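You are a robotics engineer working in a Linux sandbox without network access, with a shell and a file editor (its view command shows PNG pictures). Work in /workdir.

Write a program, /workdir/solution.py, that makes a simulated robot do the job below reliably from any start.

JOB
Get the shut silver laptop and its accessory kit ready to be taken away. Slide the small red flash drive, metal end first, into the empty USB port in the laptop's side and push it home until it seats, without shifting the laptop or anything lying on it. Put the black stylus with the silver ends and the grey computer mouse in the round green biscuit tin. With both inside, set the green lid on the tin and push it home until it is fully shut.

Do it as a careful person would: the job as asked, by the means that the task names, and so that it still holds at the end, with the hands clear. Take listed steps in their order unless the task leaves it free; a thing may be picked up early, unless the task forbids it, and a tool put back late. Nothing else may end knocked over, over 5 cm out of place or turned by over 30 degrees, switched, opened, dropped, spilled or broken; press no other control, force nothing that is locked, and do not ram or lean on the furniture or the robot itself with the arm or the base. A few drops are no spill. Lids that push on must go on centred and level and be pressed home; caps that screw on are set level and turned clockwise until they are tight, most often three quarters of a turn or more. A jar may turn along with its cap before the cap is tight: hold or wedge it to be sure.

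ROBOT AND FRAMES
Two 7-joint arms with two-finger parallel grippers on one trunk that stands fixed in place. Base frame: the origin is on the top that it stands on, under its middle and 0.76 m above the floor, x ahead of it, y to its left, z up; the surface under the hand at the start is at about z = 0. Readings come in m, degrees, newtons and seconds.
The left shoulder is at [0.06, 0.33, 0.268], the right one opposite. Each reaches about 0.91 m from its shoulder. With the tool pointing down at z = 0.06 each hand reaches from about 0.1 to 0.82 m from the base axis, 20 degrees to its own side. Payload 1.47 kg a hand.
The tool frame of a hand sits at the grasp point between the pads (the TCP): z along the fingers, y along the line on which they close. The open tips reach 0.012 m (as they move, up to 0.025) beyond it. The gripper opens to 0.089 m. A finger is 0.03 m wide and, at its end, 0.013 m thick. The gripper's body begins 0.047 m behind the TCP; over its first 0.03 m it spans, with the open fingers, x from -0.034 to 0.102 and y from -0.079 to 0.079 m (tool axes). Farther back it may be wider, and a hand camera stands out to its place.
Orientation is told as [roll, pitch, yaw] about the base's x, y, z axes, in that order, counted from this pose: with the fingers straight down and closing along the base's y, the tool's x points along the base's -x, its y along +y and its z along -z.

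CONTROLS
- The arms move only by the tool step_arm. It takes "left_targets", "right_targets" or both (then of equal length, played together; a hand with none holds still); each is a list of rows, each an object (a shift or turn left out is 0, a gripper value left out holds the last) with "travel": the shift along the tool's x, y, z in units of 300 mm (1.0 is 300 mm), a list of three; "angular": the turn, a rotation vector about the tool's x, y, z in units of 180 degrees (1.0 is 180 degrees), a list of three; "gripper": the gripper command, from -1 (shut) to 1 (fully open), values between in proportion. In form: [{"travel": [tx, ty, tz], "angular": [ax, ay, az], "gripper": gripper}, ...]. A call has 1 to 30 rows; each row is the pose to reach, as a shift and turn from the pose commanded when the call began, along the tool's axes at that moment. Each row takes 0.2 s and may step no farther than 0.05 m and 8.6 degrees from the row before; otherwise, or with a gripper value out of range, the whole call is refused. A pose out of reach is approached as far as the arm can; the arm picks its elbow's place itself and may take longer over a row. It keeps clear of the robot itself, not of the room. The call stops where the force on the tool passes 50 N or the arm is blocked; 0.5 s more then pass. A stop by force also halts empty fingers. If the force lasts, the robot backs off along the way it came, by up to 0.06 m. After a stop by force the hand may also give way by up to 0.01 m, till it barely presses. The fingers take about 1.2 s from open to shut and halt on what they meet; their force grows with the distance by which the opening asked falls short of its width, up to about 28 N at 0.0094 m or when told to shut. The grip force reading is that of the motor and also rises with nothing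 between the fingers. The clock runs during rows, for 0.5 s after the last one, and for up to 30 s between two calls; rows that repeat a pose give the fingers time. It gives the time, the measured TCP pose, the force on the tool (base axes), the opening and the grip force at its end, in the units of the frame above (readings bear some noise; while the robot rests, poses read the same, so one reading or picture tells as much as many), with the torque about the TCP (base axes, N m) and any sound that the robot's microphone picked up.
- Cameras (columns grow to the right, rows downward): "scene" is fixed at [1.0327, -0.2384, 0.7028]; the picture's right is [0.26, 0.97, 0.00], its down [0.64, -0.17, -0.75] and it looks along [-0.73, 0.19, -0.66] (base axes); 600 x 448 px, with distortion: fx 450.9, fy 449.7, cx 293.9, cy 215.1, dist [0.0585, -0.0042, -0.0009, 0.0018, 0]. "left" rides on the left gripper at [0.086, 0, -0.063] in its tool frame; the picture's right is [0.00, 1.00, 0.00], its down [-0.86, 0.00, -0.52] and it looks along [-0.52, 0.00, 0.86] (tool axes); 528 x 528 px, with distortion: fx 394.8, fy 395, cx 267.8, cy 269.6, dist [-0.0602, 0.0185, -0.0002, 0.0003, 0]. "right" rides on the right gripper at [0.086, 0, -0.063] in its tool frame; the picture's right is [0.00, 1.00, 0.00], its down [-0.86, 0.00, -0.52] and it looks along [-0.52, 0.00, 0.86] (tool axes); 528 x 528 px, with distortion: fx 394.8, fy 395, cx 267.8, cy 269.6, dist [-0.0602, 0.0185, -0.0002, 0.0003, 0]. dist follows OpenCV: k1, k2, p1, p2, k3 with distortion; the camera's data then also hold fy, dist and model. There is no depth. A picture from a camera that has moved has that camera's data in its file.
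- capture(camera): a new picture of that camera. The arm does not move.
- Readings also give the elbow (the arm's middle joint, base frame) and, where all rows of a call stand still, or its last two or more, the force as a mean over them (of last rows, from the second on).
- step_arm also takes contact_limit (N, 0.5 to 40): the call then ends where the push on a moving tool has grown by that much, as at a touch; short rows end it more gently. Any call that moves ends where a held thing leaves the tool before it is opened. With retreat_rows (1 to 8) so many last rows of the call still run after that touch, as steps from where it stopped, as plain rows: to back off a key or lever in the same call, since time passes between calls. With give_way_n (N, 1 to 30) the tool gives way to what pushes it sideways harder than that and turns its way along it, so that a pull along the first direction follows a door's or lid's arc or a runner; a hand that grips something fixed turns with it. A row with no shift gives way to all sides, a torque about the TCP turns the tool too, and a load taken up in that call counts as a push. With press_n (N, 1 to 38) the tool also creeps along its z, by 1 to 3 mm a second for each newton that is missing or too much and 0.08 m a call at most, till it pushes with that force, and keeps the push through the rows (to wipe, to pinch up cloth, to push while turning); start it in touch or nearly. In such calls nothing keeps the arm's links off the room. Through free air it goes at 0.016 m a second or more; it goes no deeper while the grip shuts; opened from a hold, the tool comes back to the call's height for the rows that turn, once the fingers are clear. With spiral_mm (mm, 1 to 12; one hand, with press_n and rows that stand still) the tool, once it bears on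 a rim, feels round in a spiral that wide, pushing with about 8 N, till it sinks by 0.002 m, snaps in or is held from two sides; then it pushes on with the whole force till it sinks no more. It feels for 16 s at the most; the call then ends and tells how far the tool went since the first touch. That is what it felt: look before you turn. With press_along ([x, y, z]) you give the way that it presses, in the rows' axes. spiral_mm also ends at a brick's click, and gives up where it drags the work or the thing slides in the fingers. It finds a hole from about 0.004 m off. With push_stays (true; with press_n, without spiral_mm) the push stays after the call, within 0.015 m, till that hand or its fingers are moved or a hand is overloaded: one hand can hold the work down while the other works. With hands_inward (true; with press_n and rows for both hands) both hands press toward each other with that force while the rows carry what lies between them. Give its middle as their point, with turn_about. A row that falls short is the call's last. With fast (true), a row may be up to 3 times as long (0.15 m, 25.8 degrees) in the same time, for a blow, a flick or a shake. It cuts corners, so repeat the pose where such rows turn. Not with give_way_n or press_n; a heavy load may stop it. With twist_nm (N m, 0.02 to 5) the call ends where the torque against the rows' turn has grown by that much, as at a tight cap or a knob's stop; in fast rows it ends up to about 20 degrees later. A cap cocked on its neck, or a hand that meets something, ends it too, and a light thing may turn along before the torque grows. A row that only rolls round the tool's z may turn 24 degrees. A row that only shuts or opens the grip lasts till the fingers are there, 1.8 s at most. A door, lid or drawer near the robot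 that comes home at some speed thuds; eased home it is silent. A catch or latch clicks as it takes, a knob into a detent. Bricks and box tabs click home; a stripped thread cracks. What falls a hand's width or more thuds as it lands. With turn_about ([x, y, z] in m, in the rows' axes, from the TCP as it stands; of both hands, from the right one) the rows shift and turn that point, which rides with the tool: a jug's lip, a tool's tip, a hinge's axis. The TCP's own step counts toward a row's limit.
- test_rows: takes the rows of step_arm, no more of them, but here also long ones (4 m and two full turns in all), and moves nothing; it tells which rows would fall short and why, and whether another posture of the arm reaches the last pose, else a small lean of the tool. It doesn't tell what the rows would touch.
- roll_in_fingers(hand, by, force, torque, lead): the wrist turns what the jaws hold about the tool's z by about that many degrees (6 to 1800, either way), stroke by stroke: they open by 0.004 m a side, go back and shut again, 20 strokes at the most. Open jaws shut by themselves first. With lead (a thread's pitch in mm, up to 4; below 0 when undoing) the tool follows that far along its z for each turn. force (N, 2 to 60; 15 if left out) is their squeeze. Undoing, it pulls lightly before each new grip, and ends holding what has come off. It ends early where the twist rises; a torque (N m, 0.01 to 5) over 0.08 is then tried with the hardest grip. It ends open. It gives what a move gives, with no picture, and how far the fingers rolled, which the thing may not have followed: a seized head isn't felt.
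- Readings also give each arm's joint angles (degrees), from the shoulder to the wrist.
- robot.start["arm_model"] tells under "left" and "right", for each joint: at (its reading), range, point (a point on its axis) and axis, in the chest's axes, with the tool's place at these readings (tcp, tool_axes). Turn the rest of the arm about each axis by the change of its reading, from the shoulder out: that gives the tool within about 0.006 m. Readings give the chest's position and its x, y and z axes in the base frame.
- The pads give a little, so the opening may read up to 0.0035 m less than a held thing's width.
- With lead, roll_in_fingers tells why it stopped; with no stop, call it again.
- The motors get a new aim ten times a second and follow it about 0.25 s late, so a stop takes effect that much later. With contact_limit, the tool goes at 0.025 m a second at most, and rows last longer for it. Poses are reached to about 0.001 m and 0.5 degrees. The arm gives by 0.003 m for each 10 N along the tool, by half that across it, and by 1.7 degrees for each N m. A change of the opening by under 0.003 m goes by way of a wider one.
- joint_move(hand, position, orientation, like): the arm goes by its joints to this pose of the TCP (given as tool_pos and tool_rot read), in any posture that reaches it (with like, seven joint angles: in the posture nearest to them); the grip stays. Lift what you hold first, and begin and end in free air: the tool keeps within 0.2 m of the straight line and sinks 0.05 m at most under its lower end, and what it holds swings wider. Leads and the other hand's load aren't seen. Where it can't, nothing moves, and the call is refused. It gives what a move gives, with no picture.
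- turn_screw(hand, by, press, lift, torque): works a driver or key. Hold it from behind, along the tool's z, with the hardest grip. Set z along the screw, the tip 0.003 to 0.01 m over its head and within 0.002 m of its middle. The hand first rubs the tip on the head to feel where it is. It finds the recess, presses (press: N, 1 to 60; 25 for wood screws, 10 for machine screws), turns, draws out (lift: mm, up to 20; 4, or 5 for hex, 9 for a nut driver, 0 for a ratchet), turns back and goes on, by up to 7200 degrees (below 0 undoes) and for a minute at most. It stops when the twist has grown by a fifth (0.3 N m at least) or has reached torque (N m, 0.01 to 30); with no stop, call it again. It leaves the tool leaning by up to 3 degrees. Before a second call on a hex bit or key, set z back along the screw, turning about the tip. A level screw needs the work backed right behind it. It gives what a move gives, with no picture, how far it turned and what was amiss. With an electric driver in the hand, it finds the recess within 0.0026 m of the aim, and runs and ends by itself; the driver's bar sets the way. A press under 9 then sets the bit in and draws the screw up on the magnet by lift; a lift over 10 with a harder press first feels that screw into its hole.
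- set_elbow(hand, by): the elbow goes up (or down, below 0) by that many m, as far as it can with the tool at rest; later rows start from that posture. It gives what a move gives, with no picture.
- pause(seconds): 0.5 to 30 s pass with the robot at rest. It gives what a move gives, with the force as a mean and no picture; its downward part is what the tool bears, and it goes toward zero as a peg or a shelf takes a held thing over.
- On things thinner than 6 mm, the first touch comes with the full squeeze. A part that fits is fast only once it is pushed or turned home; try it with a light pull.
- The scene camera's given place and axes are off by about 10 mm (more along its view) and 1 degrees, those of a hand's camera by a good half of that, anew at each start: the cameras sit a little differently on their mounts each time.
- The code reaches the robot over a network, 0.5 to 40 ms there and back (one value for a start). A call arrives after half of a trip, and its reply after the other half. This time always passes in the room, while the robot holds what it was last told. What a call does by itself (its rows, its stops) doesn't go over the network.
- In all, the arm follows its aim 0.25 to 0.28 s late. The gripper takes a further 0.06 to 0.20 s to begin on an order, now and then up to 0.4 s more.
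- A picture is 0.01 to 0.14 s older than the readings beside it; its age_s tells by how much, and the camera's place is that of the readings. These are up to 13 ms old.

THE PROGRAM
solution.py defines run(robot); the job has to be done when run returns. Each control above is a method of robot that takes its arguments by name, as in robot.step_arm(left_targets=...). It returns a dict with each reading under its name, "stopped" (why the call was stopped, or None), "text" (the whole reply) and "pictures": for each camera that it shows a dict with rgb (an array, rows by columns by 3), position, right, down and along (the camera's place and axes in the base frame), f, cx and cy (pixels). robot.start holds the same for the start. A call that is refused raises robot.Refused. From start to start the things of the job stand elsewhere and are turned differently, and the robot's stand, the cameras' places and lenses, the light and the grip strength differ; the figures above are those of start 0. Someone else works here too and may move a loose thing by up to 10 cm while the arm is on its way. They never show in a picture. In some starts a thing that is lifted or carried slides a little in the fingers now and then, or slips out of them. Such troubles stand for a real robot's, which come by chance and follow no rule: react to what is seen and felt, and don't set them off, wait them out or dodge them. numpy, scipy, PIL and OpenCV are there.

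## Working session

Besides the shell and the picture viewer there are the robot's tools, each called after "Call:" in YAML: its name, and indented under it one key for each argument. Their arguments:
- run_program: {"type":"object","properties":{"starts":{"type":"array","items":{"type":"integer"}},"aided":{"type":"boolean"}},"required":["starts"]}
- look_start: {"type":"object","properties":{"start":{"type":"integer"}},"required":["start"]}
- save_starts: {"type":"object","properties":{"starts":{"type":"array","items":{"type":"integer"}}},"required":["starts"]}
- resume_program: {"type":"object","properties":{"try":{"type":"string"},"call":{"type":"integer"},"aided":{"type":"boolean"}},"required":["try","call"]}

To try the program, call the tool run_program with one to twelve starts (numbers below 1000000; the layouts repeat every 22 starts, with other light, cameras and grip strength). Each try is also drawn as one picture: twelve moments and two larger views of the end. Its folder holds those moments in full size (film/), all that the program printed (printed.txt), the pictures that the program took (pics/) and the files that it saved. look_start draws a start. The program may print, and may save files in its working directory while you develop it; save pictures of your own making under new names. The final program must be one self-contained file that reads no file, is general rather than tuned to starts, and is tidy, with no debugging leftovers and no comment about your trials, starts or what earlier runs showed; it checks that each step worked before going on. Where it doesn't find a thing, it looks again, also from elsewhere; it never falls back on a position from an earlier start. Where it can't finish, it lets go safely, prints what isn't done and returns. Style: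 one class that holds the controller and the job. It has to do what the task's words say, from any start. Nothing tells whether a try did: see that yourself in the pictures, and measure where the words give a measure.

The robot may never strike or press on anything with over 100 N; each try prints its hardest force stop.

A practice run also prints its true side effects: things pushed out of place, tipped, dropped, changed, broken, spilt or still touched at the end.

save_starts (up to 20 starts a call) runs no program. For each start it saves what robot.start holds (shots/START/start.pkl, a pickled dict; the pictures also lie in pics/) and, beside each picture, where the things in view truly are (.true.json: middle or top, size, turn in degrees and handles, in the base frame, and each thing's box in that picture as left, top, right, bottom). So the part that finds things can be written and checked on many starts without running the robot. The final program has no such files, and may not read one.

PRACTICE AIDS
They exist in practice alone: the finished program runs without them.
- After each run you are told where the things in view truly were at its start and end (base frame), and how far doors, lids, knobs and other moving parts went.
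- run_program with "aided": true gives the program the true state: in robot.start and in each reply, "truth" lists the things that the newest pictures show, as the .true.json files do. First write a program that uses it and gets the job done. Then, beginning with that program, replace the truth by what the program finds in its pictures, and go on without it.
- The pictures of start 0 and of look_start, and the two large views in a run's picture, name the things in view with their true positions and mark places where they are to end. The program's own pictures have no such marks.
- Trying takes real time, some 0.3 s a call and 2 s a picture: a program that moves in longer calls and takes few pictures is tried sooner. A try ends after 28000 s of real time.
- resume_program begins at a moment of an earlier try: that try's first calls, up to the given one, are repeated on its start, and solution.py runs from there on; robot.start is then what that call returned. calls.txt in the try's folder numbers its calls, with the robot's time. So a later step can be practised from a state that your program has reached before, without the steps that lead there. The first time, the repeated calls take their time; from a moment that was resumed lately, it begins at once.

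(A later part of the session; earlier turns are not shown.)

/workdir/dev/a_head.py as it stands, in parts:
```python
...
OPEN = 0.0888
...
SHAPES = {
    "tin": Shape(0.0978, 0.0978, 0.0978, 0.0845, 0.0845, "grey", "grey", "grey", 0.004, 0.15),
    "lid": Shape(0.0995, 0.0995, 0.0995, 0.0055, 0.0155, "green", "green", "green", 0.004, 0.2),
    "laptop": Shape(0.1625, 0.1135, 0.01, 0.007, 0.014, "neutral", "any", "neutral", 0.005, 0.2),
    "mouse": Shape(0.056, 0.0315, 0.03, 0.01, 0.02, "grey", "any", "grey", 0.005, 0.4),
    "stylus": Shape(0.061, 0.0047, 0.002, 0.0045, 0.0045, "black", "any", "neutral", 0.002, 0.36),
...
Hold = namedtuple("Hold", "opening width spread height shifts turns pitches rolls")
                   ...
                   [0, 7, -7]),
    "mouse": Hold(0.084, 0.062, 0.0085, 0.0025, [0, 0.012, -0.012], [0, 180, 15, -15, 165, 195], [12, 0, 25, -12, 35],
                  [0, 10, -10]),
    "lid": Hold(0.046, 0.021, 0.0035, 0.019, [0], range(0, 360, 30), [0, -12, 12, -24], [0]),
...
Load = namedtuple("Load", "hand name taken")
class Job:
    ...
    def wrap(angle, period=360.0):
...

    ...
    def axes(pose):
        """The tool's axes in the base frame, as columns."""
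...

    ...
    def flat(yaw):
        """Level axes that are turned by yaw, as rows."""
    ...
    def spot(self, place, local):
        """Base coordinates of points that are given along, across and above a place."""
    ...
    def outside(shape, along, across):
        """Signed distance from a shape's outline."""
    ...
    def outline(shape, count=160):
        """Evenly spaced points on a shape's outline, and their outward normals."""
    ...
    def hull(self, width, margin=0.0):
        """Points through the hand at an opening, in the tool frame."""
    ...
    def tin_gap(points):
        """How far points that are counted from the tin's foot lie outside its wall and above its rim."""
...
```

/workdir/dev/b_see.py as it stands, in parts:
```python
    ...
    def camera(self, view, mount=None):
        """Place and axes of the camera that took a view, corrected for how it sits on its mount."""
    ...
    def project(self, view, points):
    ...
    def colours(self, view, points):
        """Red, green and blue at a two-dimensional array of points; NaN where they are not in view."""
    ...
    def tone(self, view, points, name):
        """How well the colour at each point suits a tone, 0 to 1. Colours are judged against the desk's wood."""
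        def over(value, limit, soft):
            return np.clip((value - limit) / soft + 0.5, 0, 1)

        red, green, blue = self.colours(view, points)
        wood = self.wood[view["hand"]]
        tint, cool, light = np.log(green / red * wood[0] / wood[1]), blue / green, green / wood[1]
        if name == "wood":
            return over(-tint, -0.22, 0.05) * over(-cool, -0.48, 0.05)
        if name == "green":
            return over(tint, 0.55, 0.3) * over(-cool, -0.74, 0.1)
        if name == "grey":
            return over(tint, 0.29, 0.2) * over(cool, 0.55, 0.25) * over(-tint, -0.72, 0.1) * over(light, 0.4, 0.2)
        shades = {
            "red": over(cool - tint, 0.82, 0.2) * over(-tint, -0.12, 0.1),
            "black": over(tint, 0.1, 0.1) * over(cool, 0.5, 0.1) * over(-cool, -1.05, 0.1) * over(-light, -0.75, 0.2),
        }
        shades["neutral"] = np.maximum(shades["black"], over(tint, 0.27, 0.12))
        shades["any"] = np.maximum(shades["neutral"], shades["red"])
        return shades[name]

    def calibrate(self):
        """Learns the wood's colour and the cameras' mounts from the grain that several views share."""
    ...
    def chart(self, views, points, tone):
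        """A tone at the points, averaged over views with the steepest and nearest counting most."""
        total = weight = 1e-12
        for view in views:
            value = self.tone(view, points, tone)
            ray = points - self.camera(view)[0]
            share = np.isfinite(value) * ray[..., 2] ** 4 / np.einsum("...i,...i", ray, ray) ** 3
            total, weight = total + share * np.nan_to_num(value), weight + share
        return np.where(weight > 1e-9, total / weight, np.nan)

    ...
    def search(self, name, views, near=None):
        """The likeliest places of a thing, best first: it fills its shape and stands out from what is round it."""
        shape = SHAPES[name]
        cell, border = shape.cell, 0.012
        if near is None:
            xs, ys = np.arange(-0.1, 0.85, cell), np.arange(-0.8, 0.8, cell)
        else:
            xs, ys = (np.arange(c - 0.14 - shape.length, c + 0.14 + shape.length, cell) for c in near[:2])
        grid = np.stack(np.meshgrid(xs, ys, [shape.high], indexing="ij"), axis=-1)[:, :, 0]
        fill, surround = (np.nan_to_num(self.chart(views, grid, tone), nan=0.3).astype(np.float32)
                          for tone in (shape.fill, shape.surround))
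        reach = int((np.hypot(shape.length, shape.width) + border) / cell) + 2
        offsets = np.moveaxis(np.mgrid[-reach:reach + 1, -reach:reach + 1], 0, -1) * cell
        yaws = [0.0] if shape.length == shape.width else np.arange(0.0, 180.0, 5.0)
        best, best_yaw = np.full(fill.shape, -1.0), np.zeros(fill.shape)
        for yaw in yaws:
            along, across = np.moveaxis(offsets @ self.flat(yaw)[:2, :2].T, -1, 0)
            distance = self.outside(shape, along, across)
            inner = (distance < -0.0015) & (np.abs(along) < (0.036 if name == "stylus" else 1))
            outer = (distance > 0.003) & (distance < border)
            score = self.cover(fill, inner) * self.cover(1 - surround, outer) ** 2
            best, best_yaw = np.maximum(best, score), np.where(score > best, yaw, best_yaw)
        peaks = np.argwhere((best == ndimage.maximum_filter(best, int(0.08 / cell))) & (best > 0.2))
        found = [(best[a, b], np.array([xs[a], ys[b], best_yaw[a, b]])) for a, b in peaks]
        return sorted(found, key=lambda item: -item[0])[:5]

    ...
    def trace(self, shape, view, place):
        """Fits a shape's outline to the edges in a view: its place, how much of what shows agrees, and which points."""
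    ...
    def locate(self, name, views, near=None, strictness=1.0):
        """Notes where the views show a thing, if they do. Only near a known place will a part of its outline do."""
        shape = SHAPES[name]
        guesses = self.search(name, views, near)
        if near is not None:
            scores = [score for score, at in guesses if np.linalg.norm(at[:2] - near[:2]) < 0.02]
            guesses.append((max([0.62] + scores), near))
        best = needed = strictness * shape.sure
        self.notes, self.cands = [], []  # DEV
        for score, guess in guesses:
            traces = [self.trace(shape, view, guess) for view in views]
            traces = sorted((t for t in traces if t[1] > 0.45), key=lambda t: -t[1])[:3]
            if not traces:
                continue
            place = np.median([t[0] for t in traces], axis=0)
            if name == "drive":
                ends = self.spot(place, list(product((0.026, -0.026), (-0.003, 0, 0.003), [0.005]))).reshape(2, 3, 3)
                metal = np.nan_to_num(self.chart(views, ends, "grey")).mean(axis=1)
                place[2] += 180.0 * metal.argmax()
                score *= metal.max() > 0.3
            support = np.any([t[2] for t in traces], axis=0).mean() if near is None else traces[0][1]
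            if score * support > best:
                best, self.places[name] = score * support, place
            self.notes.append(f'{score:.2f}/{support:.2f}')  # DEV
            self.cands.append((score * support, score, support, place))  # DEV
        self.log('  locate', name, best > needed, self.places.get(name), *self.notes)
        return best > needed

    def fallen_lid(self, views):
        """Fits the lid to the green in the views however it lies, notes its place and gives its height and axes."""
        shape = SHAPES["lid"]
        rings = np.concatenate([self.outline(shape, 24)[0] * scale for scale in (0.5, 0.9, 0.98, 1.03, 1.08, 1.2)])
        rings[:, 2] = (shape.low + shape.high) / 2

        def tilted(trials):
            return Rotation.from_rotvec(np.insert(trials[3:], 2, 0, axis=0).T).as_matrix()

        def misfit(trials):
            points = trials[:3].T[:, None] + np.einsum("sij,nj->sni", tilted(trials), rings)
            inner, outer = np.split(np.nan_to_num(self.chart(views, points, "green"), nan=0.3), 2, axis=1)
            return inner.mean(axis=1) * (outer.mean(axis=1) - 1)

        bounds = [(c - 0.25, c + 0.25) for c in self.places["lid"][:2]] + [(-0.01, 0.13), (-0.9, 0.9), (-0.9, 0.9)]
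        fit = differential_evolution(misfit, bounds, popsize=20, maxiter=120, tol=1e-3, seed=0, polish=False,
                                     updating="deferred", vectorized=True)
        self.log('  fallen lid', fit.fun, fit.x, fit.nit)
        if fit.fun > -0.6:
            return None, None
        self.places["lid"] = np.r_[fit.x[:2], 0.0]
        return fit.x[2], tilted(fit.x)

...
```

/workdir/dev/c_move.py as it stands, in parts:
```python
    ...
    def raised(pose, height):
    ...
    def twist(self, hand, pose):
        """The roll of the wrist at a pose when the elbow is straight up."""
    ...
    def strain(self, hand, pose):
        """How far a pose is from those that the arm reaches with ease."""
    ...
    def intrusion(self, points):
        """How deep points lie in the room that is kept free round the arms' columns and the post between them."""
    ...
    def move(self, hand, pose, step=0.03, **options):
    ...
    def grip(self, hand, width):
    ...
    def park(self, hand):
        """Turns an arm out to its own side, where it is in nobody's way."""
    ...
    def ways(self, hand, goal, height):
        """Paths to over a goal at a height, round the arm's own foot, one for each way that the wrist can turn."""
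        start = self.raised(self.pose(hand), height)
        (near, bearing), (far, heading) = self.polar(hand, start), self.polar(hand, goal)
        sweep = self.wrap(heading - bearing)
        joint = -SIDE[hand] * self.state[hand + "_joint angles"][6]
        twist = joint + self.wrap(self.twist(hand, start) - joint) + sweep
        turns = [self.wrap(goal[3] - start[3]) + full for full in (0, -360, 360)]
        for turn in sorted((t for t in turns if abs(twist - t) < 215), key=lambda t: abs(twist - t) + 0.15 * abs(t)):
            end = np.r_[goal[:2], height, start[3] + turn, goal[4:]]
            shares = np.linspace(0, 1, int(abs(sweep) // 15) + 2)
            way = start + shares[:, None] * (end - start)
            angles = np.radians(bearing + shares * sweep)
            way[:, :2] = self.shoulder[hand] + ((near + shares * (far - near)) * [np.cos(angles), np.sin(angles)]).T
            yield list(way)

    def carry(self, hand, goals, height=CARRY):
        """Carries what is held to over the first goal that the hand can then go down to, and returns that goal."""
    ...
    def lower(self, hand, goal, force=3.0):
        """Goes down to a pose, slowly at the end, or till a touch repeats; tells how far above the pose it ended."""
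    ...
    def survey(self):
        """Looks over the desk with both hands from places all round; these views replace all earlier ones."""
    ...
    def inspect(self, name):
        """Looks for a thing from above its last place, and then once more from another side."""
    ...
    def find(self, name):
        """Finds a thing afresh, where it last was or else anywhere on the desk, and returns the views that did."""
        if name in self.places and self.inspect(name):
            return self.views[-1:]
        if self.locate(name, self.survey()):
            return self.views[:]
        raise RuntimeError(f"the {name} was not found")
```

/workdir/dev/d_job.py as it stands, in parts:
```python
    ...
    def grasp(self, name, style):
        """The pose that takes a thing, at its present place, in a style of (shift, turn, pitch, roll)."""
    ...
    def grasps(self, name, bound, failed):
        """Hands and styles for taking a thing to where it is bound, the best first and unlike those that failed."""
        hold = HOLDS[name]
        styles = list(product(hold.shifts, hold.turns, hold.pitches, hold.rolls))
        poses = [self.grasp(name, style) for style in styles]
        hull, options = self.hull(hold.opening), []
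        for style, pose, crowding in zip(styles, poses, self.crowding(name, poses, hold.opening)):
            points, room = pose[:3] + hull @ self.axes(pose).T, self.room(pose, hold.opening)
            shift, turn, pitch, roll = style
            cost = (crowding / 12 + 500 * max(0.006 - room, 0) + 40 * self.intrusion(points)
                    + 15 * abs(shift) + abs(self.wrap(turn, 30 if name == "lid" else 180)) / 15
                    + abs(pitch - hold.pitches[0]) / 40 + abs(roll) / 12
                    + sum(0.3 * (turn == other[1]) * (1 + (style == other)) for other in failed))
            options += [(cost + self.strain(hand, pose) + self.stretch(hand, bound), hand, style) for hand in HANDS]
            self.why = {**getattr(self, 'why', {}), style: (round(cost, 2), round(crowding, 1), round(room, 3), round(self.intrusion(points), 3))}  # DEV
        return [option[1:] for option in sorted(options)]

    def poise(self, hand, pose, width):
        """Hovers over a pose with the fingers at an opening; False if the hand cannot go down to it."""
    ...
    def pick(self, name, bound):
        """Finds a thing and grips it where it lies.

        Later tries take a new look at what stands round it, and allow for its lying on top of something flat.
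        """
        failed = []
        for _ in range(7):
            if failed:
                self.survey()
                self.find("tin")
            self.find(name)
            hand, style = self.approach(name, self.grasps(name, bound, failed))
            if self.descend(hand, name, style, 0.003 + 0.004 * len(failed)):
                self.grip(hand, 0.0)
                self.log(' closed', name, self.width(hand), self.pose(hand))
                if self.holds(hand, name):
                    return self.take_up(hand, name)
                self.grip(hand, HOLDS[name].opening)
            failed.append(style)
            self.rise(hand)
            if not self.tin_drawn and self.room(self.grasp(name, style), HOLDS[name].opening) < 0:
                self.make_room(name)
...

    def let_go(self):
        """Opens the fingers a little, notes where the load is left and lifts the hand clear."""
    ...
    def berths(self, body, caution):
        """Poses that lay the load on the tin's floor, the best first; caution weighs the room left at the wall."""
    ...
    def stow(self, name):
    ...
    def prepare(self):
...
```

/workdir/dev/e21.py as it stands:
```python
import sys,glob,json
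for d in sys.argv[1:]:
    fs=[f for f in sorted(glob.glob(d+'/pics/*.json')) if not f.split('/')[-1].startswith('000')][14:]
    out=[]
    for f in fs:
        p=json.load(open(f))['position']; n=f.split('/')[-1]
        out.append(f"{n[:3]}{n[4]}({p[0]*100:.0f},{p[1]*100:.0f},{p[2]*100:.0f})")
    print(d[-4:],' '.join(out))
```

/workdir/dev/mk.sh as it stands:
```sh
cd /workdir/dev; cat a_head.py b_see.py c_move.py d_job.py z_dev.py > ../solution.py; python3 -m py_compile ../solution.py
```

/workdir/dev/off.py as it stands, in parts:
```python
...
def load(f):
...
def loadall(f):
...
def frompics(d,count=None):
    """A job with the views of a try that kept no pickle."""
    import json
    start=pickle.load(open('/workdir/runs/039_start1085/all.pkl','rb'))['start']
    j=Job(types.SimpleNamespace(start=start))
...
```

View /workdir/runs/060_start1167/film.png

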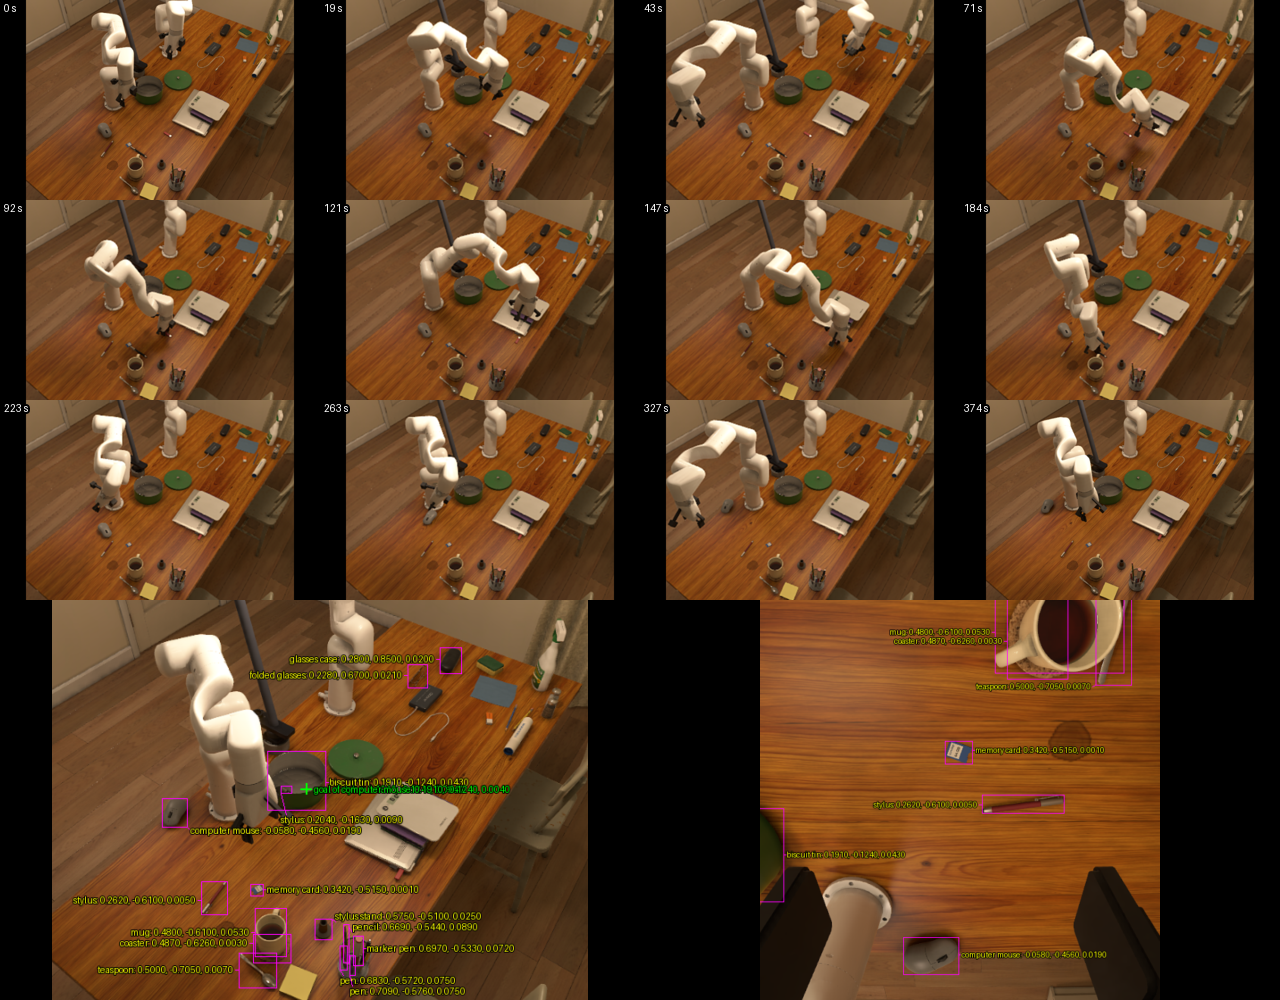

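```bash
cd /workdir/dev; cat > e33.py <<'F'
from off import *
j=loadall(sys.argv[1]+'/all.pkl'); V=j.views[int(sys.argv[2]):int(sys.argv[3])]
g=np.stack(np.meshgrid(np.arange(-0.3,0.9,0.002),np.arange(-1.0,1.0,0.002),[0.0],indexing='ij'),-1)[:,:,0]
tot=np.zeros(g.shape); W=np.zeros(g.shape[:2])+1e-12
for v in V:
    c=np.moveaxis(j.colours(v,g),0,-1); ray=g-j.camera(v)[0]
    s=np.isfinite(c[...,0])*ray[...,2]**4/np.einsum('...i,...i',ray,ray)**3
    tot+=s[...,None]*np.nan_to_num(c); W+=s
im=(tot/W[...,None]).clip(0,255).astype(np.uint8).copy()
for x in np.arange(-0.2,0.9,0.1): cv2.line(im,(0,int((x+0.3)/0.002)),(999,int((x+0.3)/0.002)),(0,120,255),1); cv2.putText(im,'%.1f'%x,(0,int((x+0.3)/0.002)),0,0.4,(255,255,255))
for y in np.arange(-0.8,0.9,0.2): cv2.putText(im,'%.1f'%y,(int((y+1)/0.002),12),0,0.4,(255,255,255)); cv2.line(im,(int((y+1)/0.002),0),(int((y+1)/0.002),599),(0,120,255),1)
cv2.imwrite('m.png',im[...,::-1])
F
python3 e33.py ../runs/059_start1156 0 14; python3 - <<'F'
import pickle
s=pickle.load(open('/workdir/shots/0/start.pkl','rb'))
print(s['arm_model']['right']['range'], s['arm_model']['left']['range'])
F
```

```text
[[-175.0, 175.0], [-116.0, 118.0], [-175.0, 175.0], [-3.0, 181.0], [-175.0, 175.0], [-95.0, 178.0], [-175.0, 175.0]] [[-175.0, 175.0], [-116.0, 118.0], [-175.0, 175.0], [-3.0, 181.0], [-175.0, 175.0], [-95.0, 178.0], [-175.0, 175.0]]
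```

View /workdir/dev/m.png

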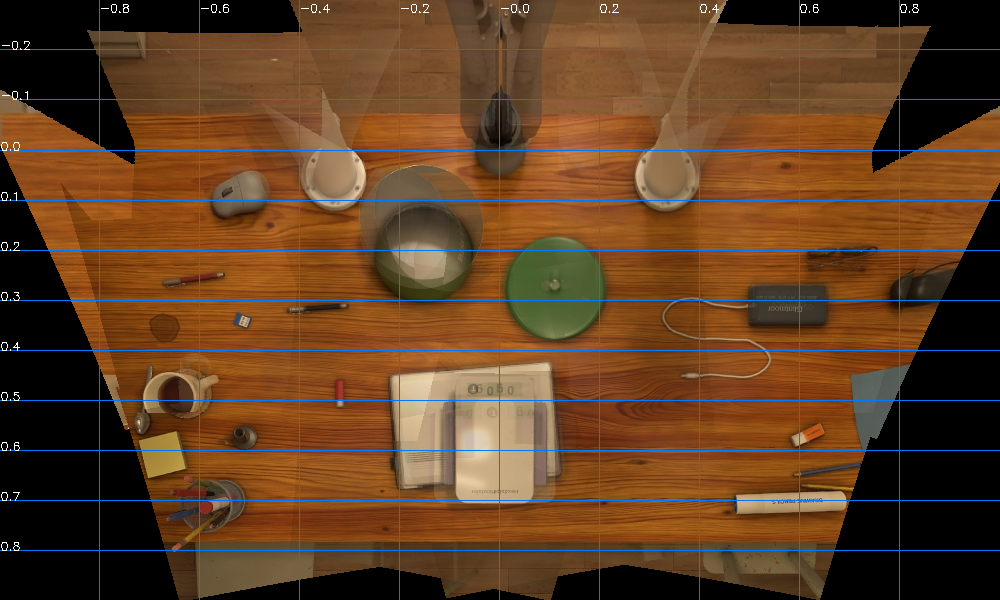

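```bash
cd /workdir/dev; python3 e21.py ../runs/060_start1167 | cut -c1-1500; cat > e34.py <<'F'
from off import *
j=frompics('/workdir/runs/060_start1167'); V=j.views[:]
j.views=V[:14]; j.calibrate(); j.verbose=1
print(len(V))
S=V[-14:]
print(j.search('mouse',S))
j.locate('mouse',S); print(j.cands)
p=np.array([-0.058,-0.456,90.])
for k,v in enumerate(V):
    u,w=j.project(v,np.r_[p[:2],0.02])
    if 0<u<528 and 0<w<528 and k>len(V)-20:
        t=j.trace(SHAPES['mouse'],v,p); print(k,int(u),int(w),v['pose'],t[0],t[1], j.search('mouse',[v])[:1])
F
python3 e34.py
```

```text
1167 061r(58,-37,15) 066r(48,-32,39) 074r(38,-32,21) 079r(38,-32,9) 083r(38,-32,9) 092r(66,-35,9) 100r(66,-27,39) 108r(66,-36,21) 113r(66,-35,9) 116r(66,-35,9) 122r(66,-35,9) 133r(42,-52,39) 141r(48,-52,22) 145r(48,-52,11) 152r(27,-14,24) 165l(19,-13,39) 172r(16,-53,39) 179r(10,-51,22) 184r(10,-51,11) 196l(19,-13,39) 203r(20,-51,39) 211r(12,-42,25) 215r(12,-42,13) 229l(19,-13,39) 236r(19,-45,39) 239r(19,-46,39) 244l(39,32,38) 247l(42,13,40) 250l(66,13,43) 253l(50,24,34) 257l(44,16,33) 260l(66,41,45) 263l(46,52,41) 267r(39,-32,38) 270r(42,-13,40) 273r(66,-13,43) 277r(49,-24,34) 280r(44,-16,33) 283r(66,-41,45) 286r(46,-52,41)
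54
[(np.float64(0.5566860437393188), array([ 0.71,  0.52, 90.  ])), (np.float64(0.5187067985534668), array([  0.7 ,   0.63, 100.  ])), (np.float64(0.4562145173549652), array([  0.32,   0.61, 175.  ])), (np.float64(0.4126574695110321), array([ 0.69, -0.54, 50.  ])), (np.float64(0.40765905380249023), array([  0.32,   0.52, 175.  ]))]
  locate mouse False None
[]
38 15 287 [   0.18   -0.5     0.3  -103.37   24.31    0.22] [ -0.06  -0.46 110.64] 0.7386363636363636 [(np.float64(0.49511709809303284), array([-0.05, -0.45, 95.  ]))]
48 489 411 [   0.33   -0.13    0.34 -179.83    0.09    0.1 ] [-0.06 -0.46 90.  ] 0.0 [(np.float64(0.45270565152168274), array([ 0.1 , -0.32, 95.  ]))]
53 223 470 [   0.38   -0.52    0.34 -179.94    5.25   -0.11] [ -0.07  -0.46 124.18] 0.76875 [(np.float64(0.39279037714004517), array([-0.04, -0.46, 95.  ]))]
```

```bash
cd /workdir/dev; cat > e35.py <<'F'
from off import *
j=loadall('/workdir/runs/059_start1156/all.pkl'); j.verbose=0
j.width=lambda h:0.063
j.places['tin']=np.array([0.25,0.0,0]); j.places['mouse']=np.array([0.35,-0.25,0.])
j.packed=j.spot(np.array([0.0,0.055,0.]),j.outline(SHAPES['stylus'],24)[0])
for shift in (0,0.008,0.012,0.016,0.024):
  for turn in (0,180):
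    row=[]
    for pitch in (-12,0,12,25,35):
        taken=j.grasp('mouse',(shift,turn,pitch,0)); j.load=Load('right','mouse',taken)
        body=(j.spot(j.places['mouse'],j.outline(SHAPES['mouse'],24)[0])-taken[:3])@j.axes(taken)
        g=j.berths(body,130)[0]
        P=g[:3]+np.r_[body,j.hull(0.075)]@j.axes(g).T-[0.25,0,0]
        r,a=j.tin_gap(P); gap=np.maximum(-r,a)
        al,ac,_=((j.packed-(P[:24].mean(0)*[1,1,0]))@j.flat(g[3]).T).T
        row.append('%3d>%2d body %2.0f hand %2.0f sty %2.0f'%(pitch,g[4],gap[:24].min()*1000,gap[24:].min()*1000,j.outside(SHAPES['mouse'],al,ac).min()*1000))
    print(shift,turn,' | '.join(row))
F
python3 e35.py
cat > e36.py <<'F'
from off import *
j=loadall('/workdir/runs/059_start1156/all.pkl')
res=[]
for name,v,p,j.mount,j.wood in pickle.load(open('/tmp/mice.pkl','rb')):
    v.pop('mask')
    pts=j.spot(p,list(product((-0.027,0.027),(-0.011,0,0.011),[0.033]))).reshape(2,3,3)
    l=j.colours(v,pts)[1]; d=l[:,1]/l[:,::2].mean(1); res.append(np.sort(d))
res=np.array(res); print(np.percentile(res,[0,10,50,90,100],axis=0))
F
python3 e36.py
```

```text
0 0 -12>-12 body 10 hand  8 sty 21 |   0> 0 body 27 hand  8 sty 19 |  12>12 body 19 hand  9 sty 22 |  25>13 body 19 hand 13 sty 22 |  35>13 body 25 hand 14 sty 21
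0 180 -12>-12 body 10 hand  8 sty 24 |   0> 0 body 27 hand  8 sty 19 |  12>12 body 19 hand  9 sty 24 |  25>13 body 19 hand 13 sty 24 |  35>13 body 25 hand 14 sty 24
0.008 0 -12>-12 body 18 hand  8 sty 19 |   0> 0 body 35 hand  8 sty 19 |  12>12 body 16 hand  9 sty 23 |  25>13 body 16 hand 14 sty 24 |  35>13 body 18 hand 14 sty 24
0.008 180 -12> 0 body 18 hand  8 sty 18 |   0> 0 body 14 hand  8 sty 21 |  12>12 body 27 hand  9 sty 24 |  25>25 body 15 hand 10 sty 19 |  35>13 body 33 hand 14 sty 24
0.012 0 -12>-12 body 22 hand  8 sty 19 |   0> 0 body 39 hand  8 sty 19 |  12>12 body 18 hand 10 sty 19 |  25>13 body 17 hand 14 sty 23 |  35>13 body 19 hand 16 sty 24
0.012 180 -12> 0 body 14 hand  8 sty 21 |   0> 0 body 15 hand  8 sty 20 |  12>12 body 31 hand  9 sty 24 |  25>25 body 14 hand 12 sty 20 |  35>35 body 13 hand  6 sty 21
0.016 0 -12>-12 body 26 hand  8 sty 19 |   0> 0 body 41 hand  8 sty 19 |  12>12 body 14 hand 10 sty 20 |  25>13 body 18 hand 14 sty 23 |  35>13 body 20 hand 13 sty 27
0.016 180 -12> 0 body 16 hand  8 sty 20 |   0> 0 body 11 hand  8 sty 23 |  12>12 body 35 hand  9 sty 24 |  25>25 body 18 hand 12 sty 19 |  35>35 body 12 hand  6 sty 24
0.024 0 -12>-12 body 34 hand  8 sty 19 |   0> 0 body 33 hand  8 sty 19 |  12>12 body 15 hand  8 sty 23 |  25>13 body 16 hand 16 sty 20 |  35>13 body 17 hand 15 sty 28
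0.024 180 -12> 0 body 24 hand  9 sty 22 |   0> 0 body  8 hand  3 sty 25 |  12>12 body 40 hand  9 sty 24 |  25>25 body 26 hand 12 sty 19 |  35>35 body 15 hand  6 sty 24
[[0.47 0.91]
 [0.51 0.95]
 [0.59 1.  ]
 [0.63 1.09]
 [0.67 1.15]]
```

```bash
cd /workdir/dev; cp a_head.py b_see.py c_move.py d_job.py old/ 2>/dev/null; python3 - <<'F'
import re
def sub(f,a,b):
    s=open(f).read(); assert s.count(a)==1,(f,a,s.count(a)); open(f,'w').write(s.replace(a,b))
sub('a_head.py','''    "mouse": Hold(0.084, 0.062, 0.0085, 0.0025, [0, 0.012, -0.012], [0, 180, 15, -15, 165, 195], [12, 0, 25, -12, 35],
                  [0, 10, -10]),''','''    "mouse": Hold(0.084, 0.062, 0.0085, 0.0025, [0.016, 0.008, 0, -0.012], [0, 180, 15, -15, 165, 195],
                  [12, 0, 25, -12, 35], [0, 10, -10]),''')
sub('b_see.py','''        if name == "wood":
            return over(-tint''','''        if name == "light":
            return light
        if name == "wood":
            return over(-tint''')
sub('b_see.py','''            place = np.median([t[0] for t in traces], axis=0)
''','''            place = np.median([t[0] for t in traces], axis=0)
            if near is not None:
                place[2] = near[2] + self.wrap(place[2] - near[2], 180.0)
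''')
sub('b_see.py','''    def fallen_lid(self, views):''','''    def orient_mouse(self, views):
        """Lets the mouse's place point away from its dark wheel, to the end where it is widest."""
        points = self.spot(self.places["mouse"], list(product((-0.027, 0.027), (-0.011, 0, 0.011), [0.033])))
        light = self.chart(views, points.reshape(2, 3, 3), "light")
        middle = np.nan_to_num(light[:, 1] / light[:, ::2].mean(axis=1), nan=0.8)
        self.log('  wheel', middle)
        self.places["mouse"] = self.places["mouse"] + [0, 0, 180.0 * middle.argmin()]

    def fallen_lid(self, views):''')
sub('d_job.py','''                    + 15 * abs(shift) + abs(self.wrap(turn, 30 if name == "lid" else 180)) / 15
''','''                    + 15 * abs(shift - hold.shifts[0]) + abs(self.wrap(turn, 30 if name == "lid" else 180)) / 15
''')
sub('d_job.py','''            self.find(name)
            hand, style = self.approach''','''            views = self.find(name)
            if name == "mouse":
                self.orient_mouse(views)
            hand, style = self.approach''')
sub('c_move.py','''        sweep = self.wrap(heading - bearing)
''','''        sweep = heading - bearing
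''')
F
cat > e37.py <<'F'
from off import *
# false single-view candidates in the first survey
name=sys.argv[1]
fs=sorted(glob.glob('/workdir/runs/0[345]*/all.pkl'))[int(sys.argv[2])::int(sys.argv[3])]
for f in fs:
    j=loadall(f); V=j.views[:14]
    if len(j.views)<20 or not j.locate(name,V): continue
    p=j.places[name].copy(); good=[];bad=[]
    for k,v in enumerate(V):
        j.locate(name,[v])
        for c in j.cands: (good if np.linalg.norm(c[3][:2]-p[:2])<0.03 else bad).append((round(float(c[0]),2),k,c[3][:2].round(2).tolist()))
    print(f[14:-8],'true',[g[0] for g in sorted(good)[::-1][:4]],'false',sorted(bad)[::-1][:3],flush=True)
F
nproc; for k in 0 1 2 3; do timeout 500 python3 e37.py mouse $k 12 > /tmp/o$k.txt & done; wait; cat /tmp/o[0-3].txt
```

```text
2
030_start1034 true [0.83, 0.17] false [(0.18, 10, [0.48, 0.18]), (0.16, 7, [0.47, 0.18]), (0.15, 6, [0.08, -0.35])]
034_start1057 true [0.76, 0.32, 0.3] false [(0.17, 7, [0.48, 0.08]), (0.16, 12, [0.81, 0.46]), (0.16, 3, [0.5, -0.19])]
035_start1060 true [0.85, 0.84, 0.82, 0.41] false [(0.18, 2, [0.81, -0.19]), (0.17, 2, [0.69, -0.36]), (0.15, 6, [0.08, -0.35])]
039_start1088 true [0.78, 0.18, 0.1] false [(0.16, 13, [0.08, -0.35]), (0.15, 9, [0.81, -0.2]), (0.14, 9, [0.48, 0.04])]
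048_start1124 true [0.7, 0.59, 0.2] false [(0.17, 5, [0.81, 0.63]), (0.15, 6, [0.48, 0.38]), (0.15, 5, [0.62, 0.14])]
051_start1127 true [0.83, 0.83, 0.79, 0.72] false [(0.15, 6, [0.47, 0.28]), (0.14, 0, [0.5, 0.02]), (0.13, 9, [0.81, -0.19])]
030_start1036 true [0.67, 0.46, 0.11] false [(0.2, 12, [0.69, -0.66]), (0.19, 5, [0.81, 0.62]), (0.15, 7, [0.48, 0.13])]
034_start1058 true [0.7, 0.41, 0.14, 0.09] false [(0.2, 5, [0.81, 0.63]), (0.15, 13, [0.08, -0.35]), (0.15, 6, [0.48, 0.38])]
036_start1060 true [0.86, 0.85, 0.84, 0.43] false [(0.19, 2, [0.81, -0.19]), (0.17, 2, [0.69, -0.36]), (0.15, 2, [0.48, 0.04])]
042_start1107 true [0.58] false [(0.3, 12, [0.63, -0.68]), (0.17, 1, [0.41, 0.29]), (0.15, 1, [0.43, 0.09])]
048_start1125 true [0.89, 0.8, 0.51, 0.28] false [(0.18, 5, [0.81, 0.63]), (0.17, 8, [0.07, -0.31]), (0.16, 13, [0.08, -0.35])]
052_start1126 true [0.85, 0.84, 0.82, 0.29] false [(0.17, 9, [0.69, -0.36]), (0.16, 0, [0.57, 0.03]), (0.15, 9, [0.81, -0.19])]
030_start1040 true [0.77, 0.69] false [(0.16, 4, [0.46, 0.44]), (0.16, 2, [0.67, 0.38]), (0.15, 6, [0.48, 0.48])]
034_start1059 true [0.87, 0.76, 0.42, 0.18] false [(0.19, 6, [0.08, 0.35]), (0.19, 5, [0.81, 0.62]), (0.18, 12, [0.69, -0.66])]
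042_start1113 true [0.93, 0.89, 0.58, 0.22] false [(0.15, 6, [0.48, 0.48]), (0.12, 12, [0.81, -0.2]), (0.11, 12, [0.81, -0.32])]
048_start1126 true [0.85, 0.81, 0.8, 0.29] false [(0.16, 2, [0.69, -0.36]), (0.15, 7, [0.57, 0.03]), (0.15, 2, [0.48, 0.03])]
054_start1138 true [0.87, 0.8, 0.57, 0.54] false [(0.17, 2, [0.69, -0.36]), (0.16, 6, [0.08, -0.35]), (0.16, 2, [0.81, -0.19])]
030_start1041 true [0.64] false [(0.35, 12, [0.62, -0.68]), (0.16, 1, [0.43, 0.09]), (0.15, 6, [0.41, 0.3])]
034_start1060 true [0.87, 0.85, 0.83, 0.39] false [(0.19, 2, [0.81, -0.19]), (0.15, 2, [0.48, 0.04]), (0.14, 9, [0.81, -0.08])]
042_start1114 true [0.76, 0.56, 0.53, 0.12] false [(0.21, 5, [0.69, -0.66]), (0.18, 12, [0.81, 0.62]), (0.16, 12, [0.62, 0.14])]
048_start1127 true [0.82, 0.81, 0.81, 0.71] false [(0.16, 2, [0.81, -0.19]), (0.12, 12, [0.81, 0.62]), (0.12, 9, [0.81, -0.08])]
059_start1156 true [0.67, 0.37] false [(0.18, 13, [0.08, 0.35]), (0.16, 12, [0.81, 0.46]), (0.15, 3, [0.48, -0.17])]
```

```bash
cd /workdir/dev; python3 - <<'F'
def sub(f,a,b):
    s=open(f).read(); assert s.count(a)==1,(f,a,s.count(a)); open(f,'w').write(s.replace(a,b))
sub('c_move.py','''        """Finds a thing afresh, where it last was or else anywhere on the desk, and returns the views that did."""
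        if name in self.places and self.inspect(name):
            return self.views[-1:]
        if self.locate(name, self.survey()):
            return self.views[:]
''','''        """Finds a thing afresh and returns the views that did.

        It is sought where it last was, then all over the desk, then from above wherever a single view hints at it.
        """
        if name in self.places and self.inspect(name):
            return self.views[-1:]
        earlier = self.views[-2:]
        if self.locate(name, self.survey()):
            return self.views[:]
        for view in earlier + self.views:
            if self.locate(name, [view], None, 0.55) and self.inspect(name) and self.locate(name, self.views[-1:]):
                return self.views[-1:]
''')
sub('b_see.py','np.arange(-0.1, 0.85, cell)','np.arange(-0.14, 0.85, cell)')
F
cat > x44.py <<'F'

def run(robot):
    import traceback
    j = Job(robot)
    j.logfile = open('log.txt', 'w')
    try:
        j.prepare()
        home = j.places['mouse'].copy()
        spot = np.array([-0.045, -0.47, 95.0]) if home[1] < -0.4 else np.array([-0.04, -0.17, 100.0])
        j.pick('mouse', np.r_[spot[:2], 0])
        hand, name, taken = j.load
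        goals = []
        for turn in (0, 180, 30, -30, 150, 210, 60, -60, 120, 240):
            yaw = spot[2] + turn
            goals.append(np.r_[j.spot(np.r_[spot[:2], yaw], (taken[:3] - [*j.places['mouse'][:2], 0]) @ j.flat(j.places['mouse'][2]).T), taken[3] + yaw - j.places['mouse'][2], taken[4:]])
        goals.sort(key=lambda g: j.strain(hand, g) + 100 * j.intrusion(g[:3] + j.hull(0.08) @ j.axes(g).T))
        g = j.carry(hand, goals)
        j.log('placed', g, j.lower(hand, g - [0, 0, 0.001, 0, 0, 0], 2.0))
        j.let_go()
        j.places['mouse'] = home + [0.1, 0, 0]
        j.log('NOW STOW')
        j.stow('mouse')
        j.log('DONE')
    except Exception:
        traceback.print_exc(file=j.logfile)
    keep(j)
F
sh mkx.sh x44.py
```

```text
(no output)
```

Call:
run_program:
  starts: [1167,1173]
  aided: true

```text
start 1167: the program ran to its end; ended at 240 s after 149 calls; force stops 0; side effects: none; picture: runs/066_start1167/film.png
truly, at the start (base frame, m): stylus middle [0.42, -0.522, 0.005], turned -180.0 degrees; tin top [0.191, -0.124, 0.004], turned -168.0 degrees; computer mouse middle [0.165, -0.528, 0.019], turned -109.0 degrees; biscuit tin middle [0.191, -0.124, 0.043], turned -168.0 degrees; memory card middle [0.342, -0.515, 0.001], turned -20.0 degrees; stylus middle [0.262, -0.61, 0.005], turned -82.0 degrees; flash drive middle [0.486, -0.32, 0.004], turned -90.0 degrees; kitchen scale tare button middle [0.503, -0.065, 0.06], slid to -0.0 (shut 0.0, open 0.002); mug middle [0.48, -0.61, 0.053], turned 115.0 degrees; lid middle [0.28, 0.11, 0.017], turned -90.0 degrees; coaster middle [0.487, -0.626, 0.003], turned -90.0 degrees; stylus stand middle [0.575, -0.51, 0.025], turned -90.0 degrees; kitchen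 scale middle [0.589, -0.01, 0.053], turned -90.0 degrees; laptop lid middle [0.548, -0.05, 0.014], turned to -0.0 degrees (shut 0.0, open 105.0); notebook middle [0.59, -0.01, 0.037], turned 0.0 degrees; laptop middle [0.55, -0.05, 0.007], turned -85.0 degrees
truly, at the end (base frame, m): stylus middle [0.42, -0.522, 0.005], turned -180.0 degrees; tin top [0.191, -0.124, 0.004], turned -168.0 degrees; computer mouse middle [0.207, -0.141, 0.023], turned 10.0 degrees; biscuit tin middle [0.191, -0.124, 0.043], turned -168.0 degrees; lid middle [0.28, 0.11, 0.017], turned -90.0 degrees; stylus middle [0.262, -0.61, 0.005], turned -82.0 degrees; kitchen scale tare button middle [0.503, -0.065, 0.06], slid to -0.0 (shut 0.0, open 0.002)
truly, parts that move: kitchen scale tare button slides from 0 (shut) to 2 (open) mm: -0 at the start, -0 to -0 on the way, -0 at the end; laptop lid turns from 0 (shut) to 105 (open) degrees: -0 at the start, -0 to -0 on the way, -0 at the end

start 1173: the program ran to its end; ended at 229 s after 189 calls; force stops 0; side effects: none; picture: runs/066_start1173/film.png
truly, at the start (base frame, m): stylus middle [0.523, -0.151, 0.005], turned -39.0 degrees; tin top [0.24, 0.078, 0.004], turned 101.0 degrees; computer mouse middle [0.032, -0.205, 0.019], turned 70.0 degrees; biscuit tin middle [0.24, 0.078, 0.043], turned 101.0 degrees; kitchen scale tare button middle [0.453, 0.185, 0.06], slid to -0.0 (shut 0.0, open 0.002); flash drive middle [0.436, -0.07, 0.004], turned -90.0 degrees; kitchen scale middle [0.539, 0.24, 0.053], turned -90.0 degrees; laptop lid middle [0.498, 0.2, 0.014], turned to -0.0 degrees (shut 0.0, open 105.0); notebook middle [0.54, 0.24, 0.037], turned 0.0 degrees; laptop middle [0.5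, 0.2, 0.007], turned -85.0 degrees; memory card middle [0.292, -0.265, 0.001], turned -20.0 degrees; notebook middle [0.54, 0.24, 0.025], turned 0.0 degrees; stylus stand middle [0.525, -0.26, 0.025], turned -90.0 degrees; pencil middle [0.619, -0.294, 0.089], turned -9.0 degrees; mug middle [0.43, -0.36, 0.053], turned 115.0 degrees; memory card middle [0.575, 0.048, 0.009], turned 5.0 degrees
truly, at the end (base frame, m): stylus middle [0.523, -0.151, 0.005], turned -39.0 degrees; tin top [0.24, 0.078, 0.004], turned 101.0 degrees; computer mouse middle [0.239, 0.042, 0.023], turned -6.0 degrees; biscuit tin middle [0.24, 0.078, 0.043], turned 101.0 degrees; kitchen scale tare button middle [0.453, 0.185, 0.06], slid to -0.0 (shut 0.0, open 0.002); flash drive middle [0.436, -0.07, 0.004], turned -90.0 degrees; folded glasses middle [0.178, 0.92, 0.021], turned -86.0 degrees; power bank middle [0.265, 0.82, 0.012], turned -90.0 degrees; laptop lid middle [0.498, 0.2, 0.014], turned to -0.0 degrees (shut 0.0, open 105.0); kitchen scale middle [0.539, 0.24, 0.053], turned -90.0 degrees; laptop middle [0.5, 0.2, 0.007], turned -85.0 degrees; charging cord middle [0.323, 0.684, 0.002]; memory card middle [0.575, 0.048, 0.009], turned 5.0 degrees; notebook middle [0.54, 0.24, 0.037], turned 0.0 degrees; notebook middle [0.54, 0.24, 0.025], turned 0.0 degrees; lid middle [0.23, 0.36, 0.017], turned -90.0 degrees
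truly, parts that move: kitchen scale tare button slides from 0 (shut) to 2 (open) mm: -0 at the start, -0 to -0 on the way, -0 at the end; laptop lid turns from 0 (shut) to 105 (open) degrees: -0 at the start, -0 to -0 on the way, -0 at the end; kitchen timer dial turns from 0 (shut) to 355 (open) degrees: 0 at the start, 0 to 0 on the way, 0 at the end
```

```bash
cd /workdir; for s in 1167 1173; do echo == $s; grep -v 'locate \(tin\|lid\|laptop\|stylus\|drive\)' runs/066_start$s/log.txt | cut -c1-190; done
```

```text
== 1167
[50]   locate mouse True [  0.1613  -0.5328 169.5904] 0.80/0.94
[73]   locate mouse True [  0.1628  -0.5298 158.7138] 0.94/0.88 0.94/0.88
[73]   wheel [0.5426 1.018 ]
[82] approach mouse right (0.016, 180, 12, 0) (np.float64(0.41), np.float64(4.9), np.float64(0.224), 0) [-65. -46.   6. 146.  -4.  89. 140.]
[84]   locate mouse True [  0.163   -0.5292 158.3738] 0.92/0.92 0.92/0.92
[84]  descend mouse shift [ 0.2527  0.6987  0.     -0.34    0.      0.    ]
[92]   locate mouse True [  0.1668  -0.5322 154.6489] 0.61/0.89 0.62/0.89
[92]  descend mouse shift [ 4.184  -2.2291  0.     -3.7249  0.      0.    ]
[94]  closed mouse 0.0631 [  0.1506  -0.5241   0.0271 -21.8     12.       0.    ]
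[105]   stop right [ -0.046   -0.4568   0.0274 -85.2     12.       0.2   ] stopped in row 7 (right hand): the force on the tool changed by as much as was asked; the  None
[105] placed [ -0.046   -0.4566   0.0271 -85.1738  12.       0.    ] 0.0013000000000000025
[109] NOW STOW
[118]   locate mouse False [  0.2613  -0.5328 169.5904]
[125]   locate mouse False [  0.2613  -0.5328 169.5904]
[178]   locate mouse False [  0.2613  -0.5328 169.5904] 0.43/0.74
[178]   locate mouse False [  0.2613  -0.5328 169.5904]
[178]   locate mouse False [  0.2613  -0.5328 169.5904]
[178]   locate mouse False [  0.2613  -0.5328 169.5904] 0.24/0.31
[178]   locate mouse False [  0.2613  -0.5328 169.5904]
[178]   locate mouse False [  0.2613  -0.5328 169.5904] 0.29/0.27 0.25/0.27
[178]   locate mouse False [  0.2613  -0.5328 169.5904]
[178]   locate mouse False [  0.2613  -0.5328 169.5904] 0.23/0.34
[178]   locate mouse False [  0.2613  -0.5328 169.5904] 0.32/0.49
[178]   locate mouse False [  0.2613  -0.5328 169.5904] 0.42/0.38 0.33/0.29
[178]   locate mouse False [  0.2613  -0.5328 169.5904]
[178]   locate mouse False [  0.2613  -0.5328 169.5904]
[178]   locate mouse False [  0.2613  -0.5328 169.5904] 0.34/0.36
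[178]   locate mouse False [  0.2613  -0.5328 169.5904] 0.46/0.38
[178]   locate mouse False [  0.2613  -0.5328 169.5904] 0.29/0.38
[178]   locate mouse False [  0.2613  -0.5328 169.5904]
[178]   locate mouse True [ -0.0538  -0.4731 108.1083] 0.46/0.72
[188]   locate mouse True [-0.0464 -0.4719 96.8138] 0.78/0.89 0.78/0.89
[188]   locate mouse True [-0.0463 -0.4719 96.8853] 0.79/0.90
[188]   wheel [0.6231 0.9971]
[197] approach mouse right (0.016, 180, 25, 10) (np.float64(3.58), np.float64(26.3), np.float64(0.237), np.float64(0.006)) [-119.  -51.   12.  150.  -11.   97.  148.]
[200]   locate mouse True [-0.0461 -0.4714 95.644 ] 0.77/0.92 0.77/0.93
[200]  descend mouse shift [ 0.476   0.546   0.     -1.2413  0.      0.    ]
[208]   locate mouse True [ -0.0429  -0.4741 103.3633] 0.53/0.81 0.62/0.86
[208]  descend mouse shift [ 1.631  -2.7464  0.      7.7193  0.      0.    ]
[210]  closed mouse 0.062 [ -0.0451  -0.4624   0.0336 -84.3     25.2     10.    ]
[210] berth mouse 0.09 (np.float64(0.3727352491791198), array([ 0.2078, -0.1533,  0.0376, 95.7   , 25.2   , 10.    ]))
[228]   stop right [ 0.2063 -0.1511  0.0375 95.4    25.1    10.    ] stopped in row 6 (right hand): the force on the tool changed by as much as was asked; the  None
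[228]  lowered -9.999999999998899e-05 0.062
[240] in tin mouse 1.0 [  0.017  -0.019 104.   ]
[240] DONE
== 1173
[53]   locate mouse True [  0.0322  -0.2071 156.4244] 0.90/0.62 0.57/0.53
[79]   locate mouse True [  0.0323  -0.2047 158.3745] 0.94/0.90 0.94/0.90
[79]   wheel [0.9976 0.6032]
[88] approach mouse left (-0.012, 180, 25, 0) (np.float64(2.09), np.float64(5.6), np.float64(0.181), np.float64(0.022)) [ 80.   8.  26. 105. -31.  68.  96.]
[90]   locate mouse True [  0.0329  -0.2045 337.2213] 0.94/0.90 0.94/0.90
[90]  descend mouse shift [ 0.7217  0.5243  0.     -1.1531  0.      0.    ]
[98]   locate mouse True [  0.0299  -0.2061 345.3908] 0.71/0.93 0.71/0.93
[98]  descend mouse shift [-3.718  -3.8617 -0.      8.1695  0.      0.    ]
[100]  closed mouse 0.0602 [  0.0173  -0.1974   0.0274 157.1     24.9     -0.3   ]
[100] draw clear [-0.0023  0.0106]
[112]   stop left [ -0.0569  -0.1639   0.0274 159.6     25.      -0.4   ] stopped in row 6 (left hand): the force on the tool changed by as much as was asked; the c None
[112] placed [ -0.0559  -0.1637   0.0274 159.8787  24.9     -0.3   ] 0.0010000000000000044
[117] NOW STOW
[118]   stop left [ -0.0555  -0.1644   0.2699 159.5     24.7     -0.1   ] None None
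[126]   locate mouse True [ -0.0416  -0.1711 159.679 ] 0.46/0.97
[126]   wheel [0.9918 0.5136]
[128]   swing refused left [  0.12   0.77   0.34 -95.     0.     0.  ]
[139] approach mouse right (0.016, 180, 12, 0) (np.float64(0.5), np.float64(4.5), np.float64(0.193), np.float64(0.003)) [116. -54.   8. 150.  -1.  94. 141.]
[142]   locate mouse True [ -0.0395  -0.171  339.2336] 0.94/0.92 0.94/0.92
[142]  descend mouse shift [ 2.0739  0.0339 -0.     -0.4454  0.      0.    ]
[150]   locate mouse True [ -0.0442  -0.1693 340.8513] 0.57/0.93 0.62/0.92
[150]  descend mouse shift [-4.5509  1.9747  0.      1.6178  0.      0.    ]
[152]  closed mouse 0.0633 [ -0.0258  -0.1766   0.0261 159.1     12.       0.2   ]
[152] berth mouse 0.32 (np.float64(0.5374260301909539), array([  0.2444,   0.0685,   0.0302, 474.1   ,  12.    ,   0.    ]))
[156]   stop right [  -0.008    -0.1036    0.1648 -140.1      12.        0.    ] stopped in row 16 (right hand): the held thing left the tool; the commanded pose is now th None
[156] set down mouse False 0.0002
[166] in tin mouse 0.44 [  0.014   0.049 164.   ]
[170]   swing refused left [ -0.0531  -0.0882   0.3    161.0871  24.       0.    ]
[170]   swing refused left [-0.0006 -0.0565  0.3    81.0871 24.      0.    ]
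[170]   swing refused left [ -0.0326  -0.0628   0.3    121.0871  24.       0.    ]
[177]   locate mouse True [ 0.007  -0.1005 27.1095] 0.80/0.88 0.80/0.88
[177]   wheel [0.6355 1.1471]
[188] approach mouse right (-0.012, 195, 12, 0) (np.float64(2.64), np.float64(3.9), np.float64(0.119), np.float64(0.022)) [105. -56.   9. 153.  -4.  78.  69.]
[191]   locate mouse True [ 0.0094 -0.1013 26.9273] 0.93/0.93 0.93/0.93
[191]  descend mouse shift [ 2.3817 -0.7676  0.     -0.1822  0.      0.    ]
[199]   locate mouse True [ 0.0063 -0.1015 21.7672] 0.75/0.86 0.75/0.86
[199]  descend mouse shift [-3.6303  0.9007 -0.     -5.1602  0.      0.    ]
[201]  closed mouse 0.0584 [  -0.0023   -0.1084    0.0265 -138.3      12.2       0.    ]
[201] berth mouse 0.34 (np.float64(0.42070319057990985), array([  0.2555,   0.0801,   0.0305, 191.7   ,  12.2   ,   0.    ]))
[216]   stop right [ 0.2403  0.0616  0.0304 86.9    12.1    -0.1   ] stopped in row 5 (right hand): the force on the tool changed by as much as was asked; the  None
[216]  lowered -0.00010000000000000633 0.0581
[228] in tin mouse 0.82 [-0.001 -0.035 84.   ]
[228] DONE
```

```bash
cd /workdir/dev; cat > x45.py <<'F'

def truth(robot, cams):
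    for cam in cams:
        for t in robot.capture(camera=cam)['truth']:
            if t['name'] == 'computer mouse':
                return t


def run(robot):
    import traceback
    j = Job(robot)
    j.logfile = open('log.txt', 'w')
    h = 'right'
    try:
        j.prepare()
        t = next(t for t in robot.start['truth'] if t['name'] == 'computer mouse')
        j.park('left')
        for cycle in range(5):
            j.places['mouse'] = np.r_[t['centre'][:2], t['yaw'] - 90]
            turn = 0 if abs(j.twist(h, np.r_[t['centre'][:2], 0, t['yaw'] - 90])) < 90 else 180
            pose = j.grasp('mouse', (0.0, turn, -35, 0))
            j.poise(h, pose, 0.084)
            j.move(h, j.raised(pose, 0.08))
            j.lower(h, pose)
            j.grip(h, 0.0)
            j.move(h, j.raised(pose, 0.15))
            j.move(h, np.array([0.40, -0.24, 0.15, 195, -35, 0]))
            j.move(h, np.array([0.40, -0.24, 0.15, 195, 80 + 4 * cycle, 0]))
            j.move(h, np.array([0.40, -0.24, 0.085, 195, 80 + 4 * cycle, 0]), contact_limit=3.0)
            j.grip(h, OPEN)
            j.move(h, j.pose(h) + [-0.06, -0.016, 0.05, 0, 0, 0])
            j.move(h, np.array([0.36, -0.24, 0.27, 195, 0, 0]))
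            t = truth(robot, ('right', 'scene'))
            j.log('flip', t)
            if t['tilt'] > 60:
                break
        j.places['mouse'] = np.r_[t['centre'][:2], 0.0] + [0.04, 0.03, 0]
        j.log('NOW STOW')
        keep(j)
        j.stow('mouse')
        j.log('DONE')
    except Exception:
        traceback.print_exc(file=j.logfile)
    keep(j)
F
sh mkx.sh x45.py
```

```text
(no output)
```

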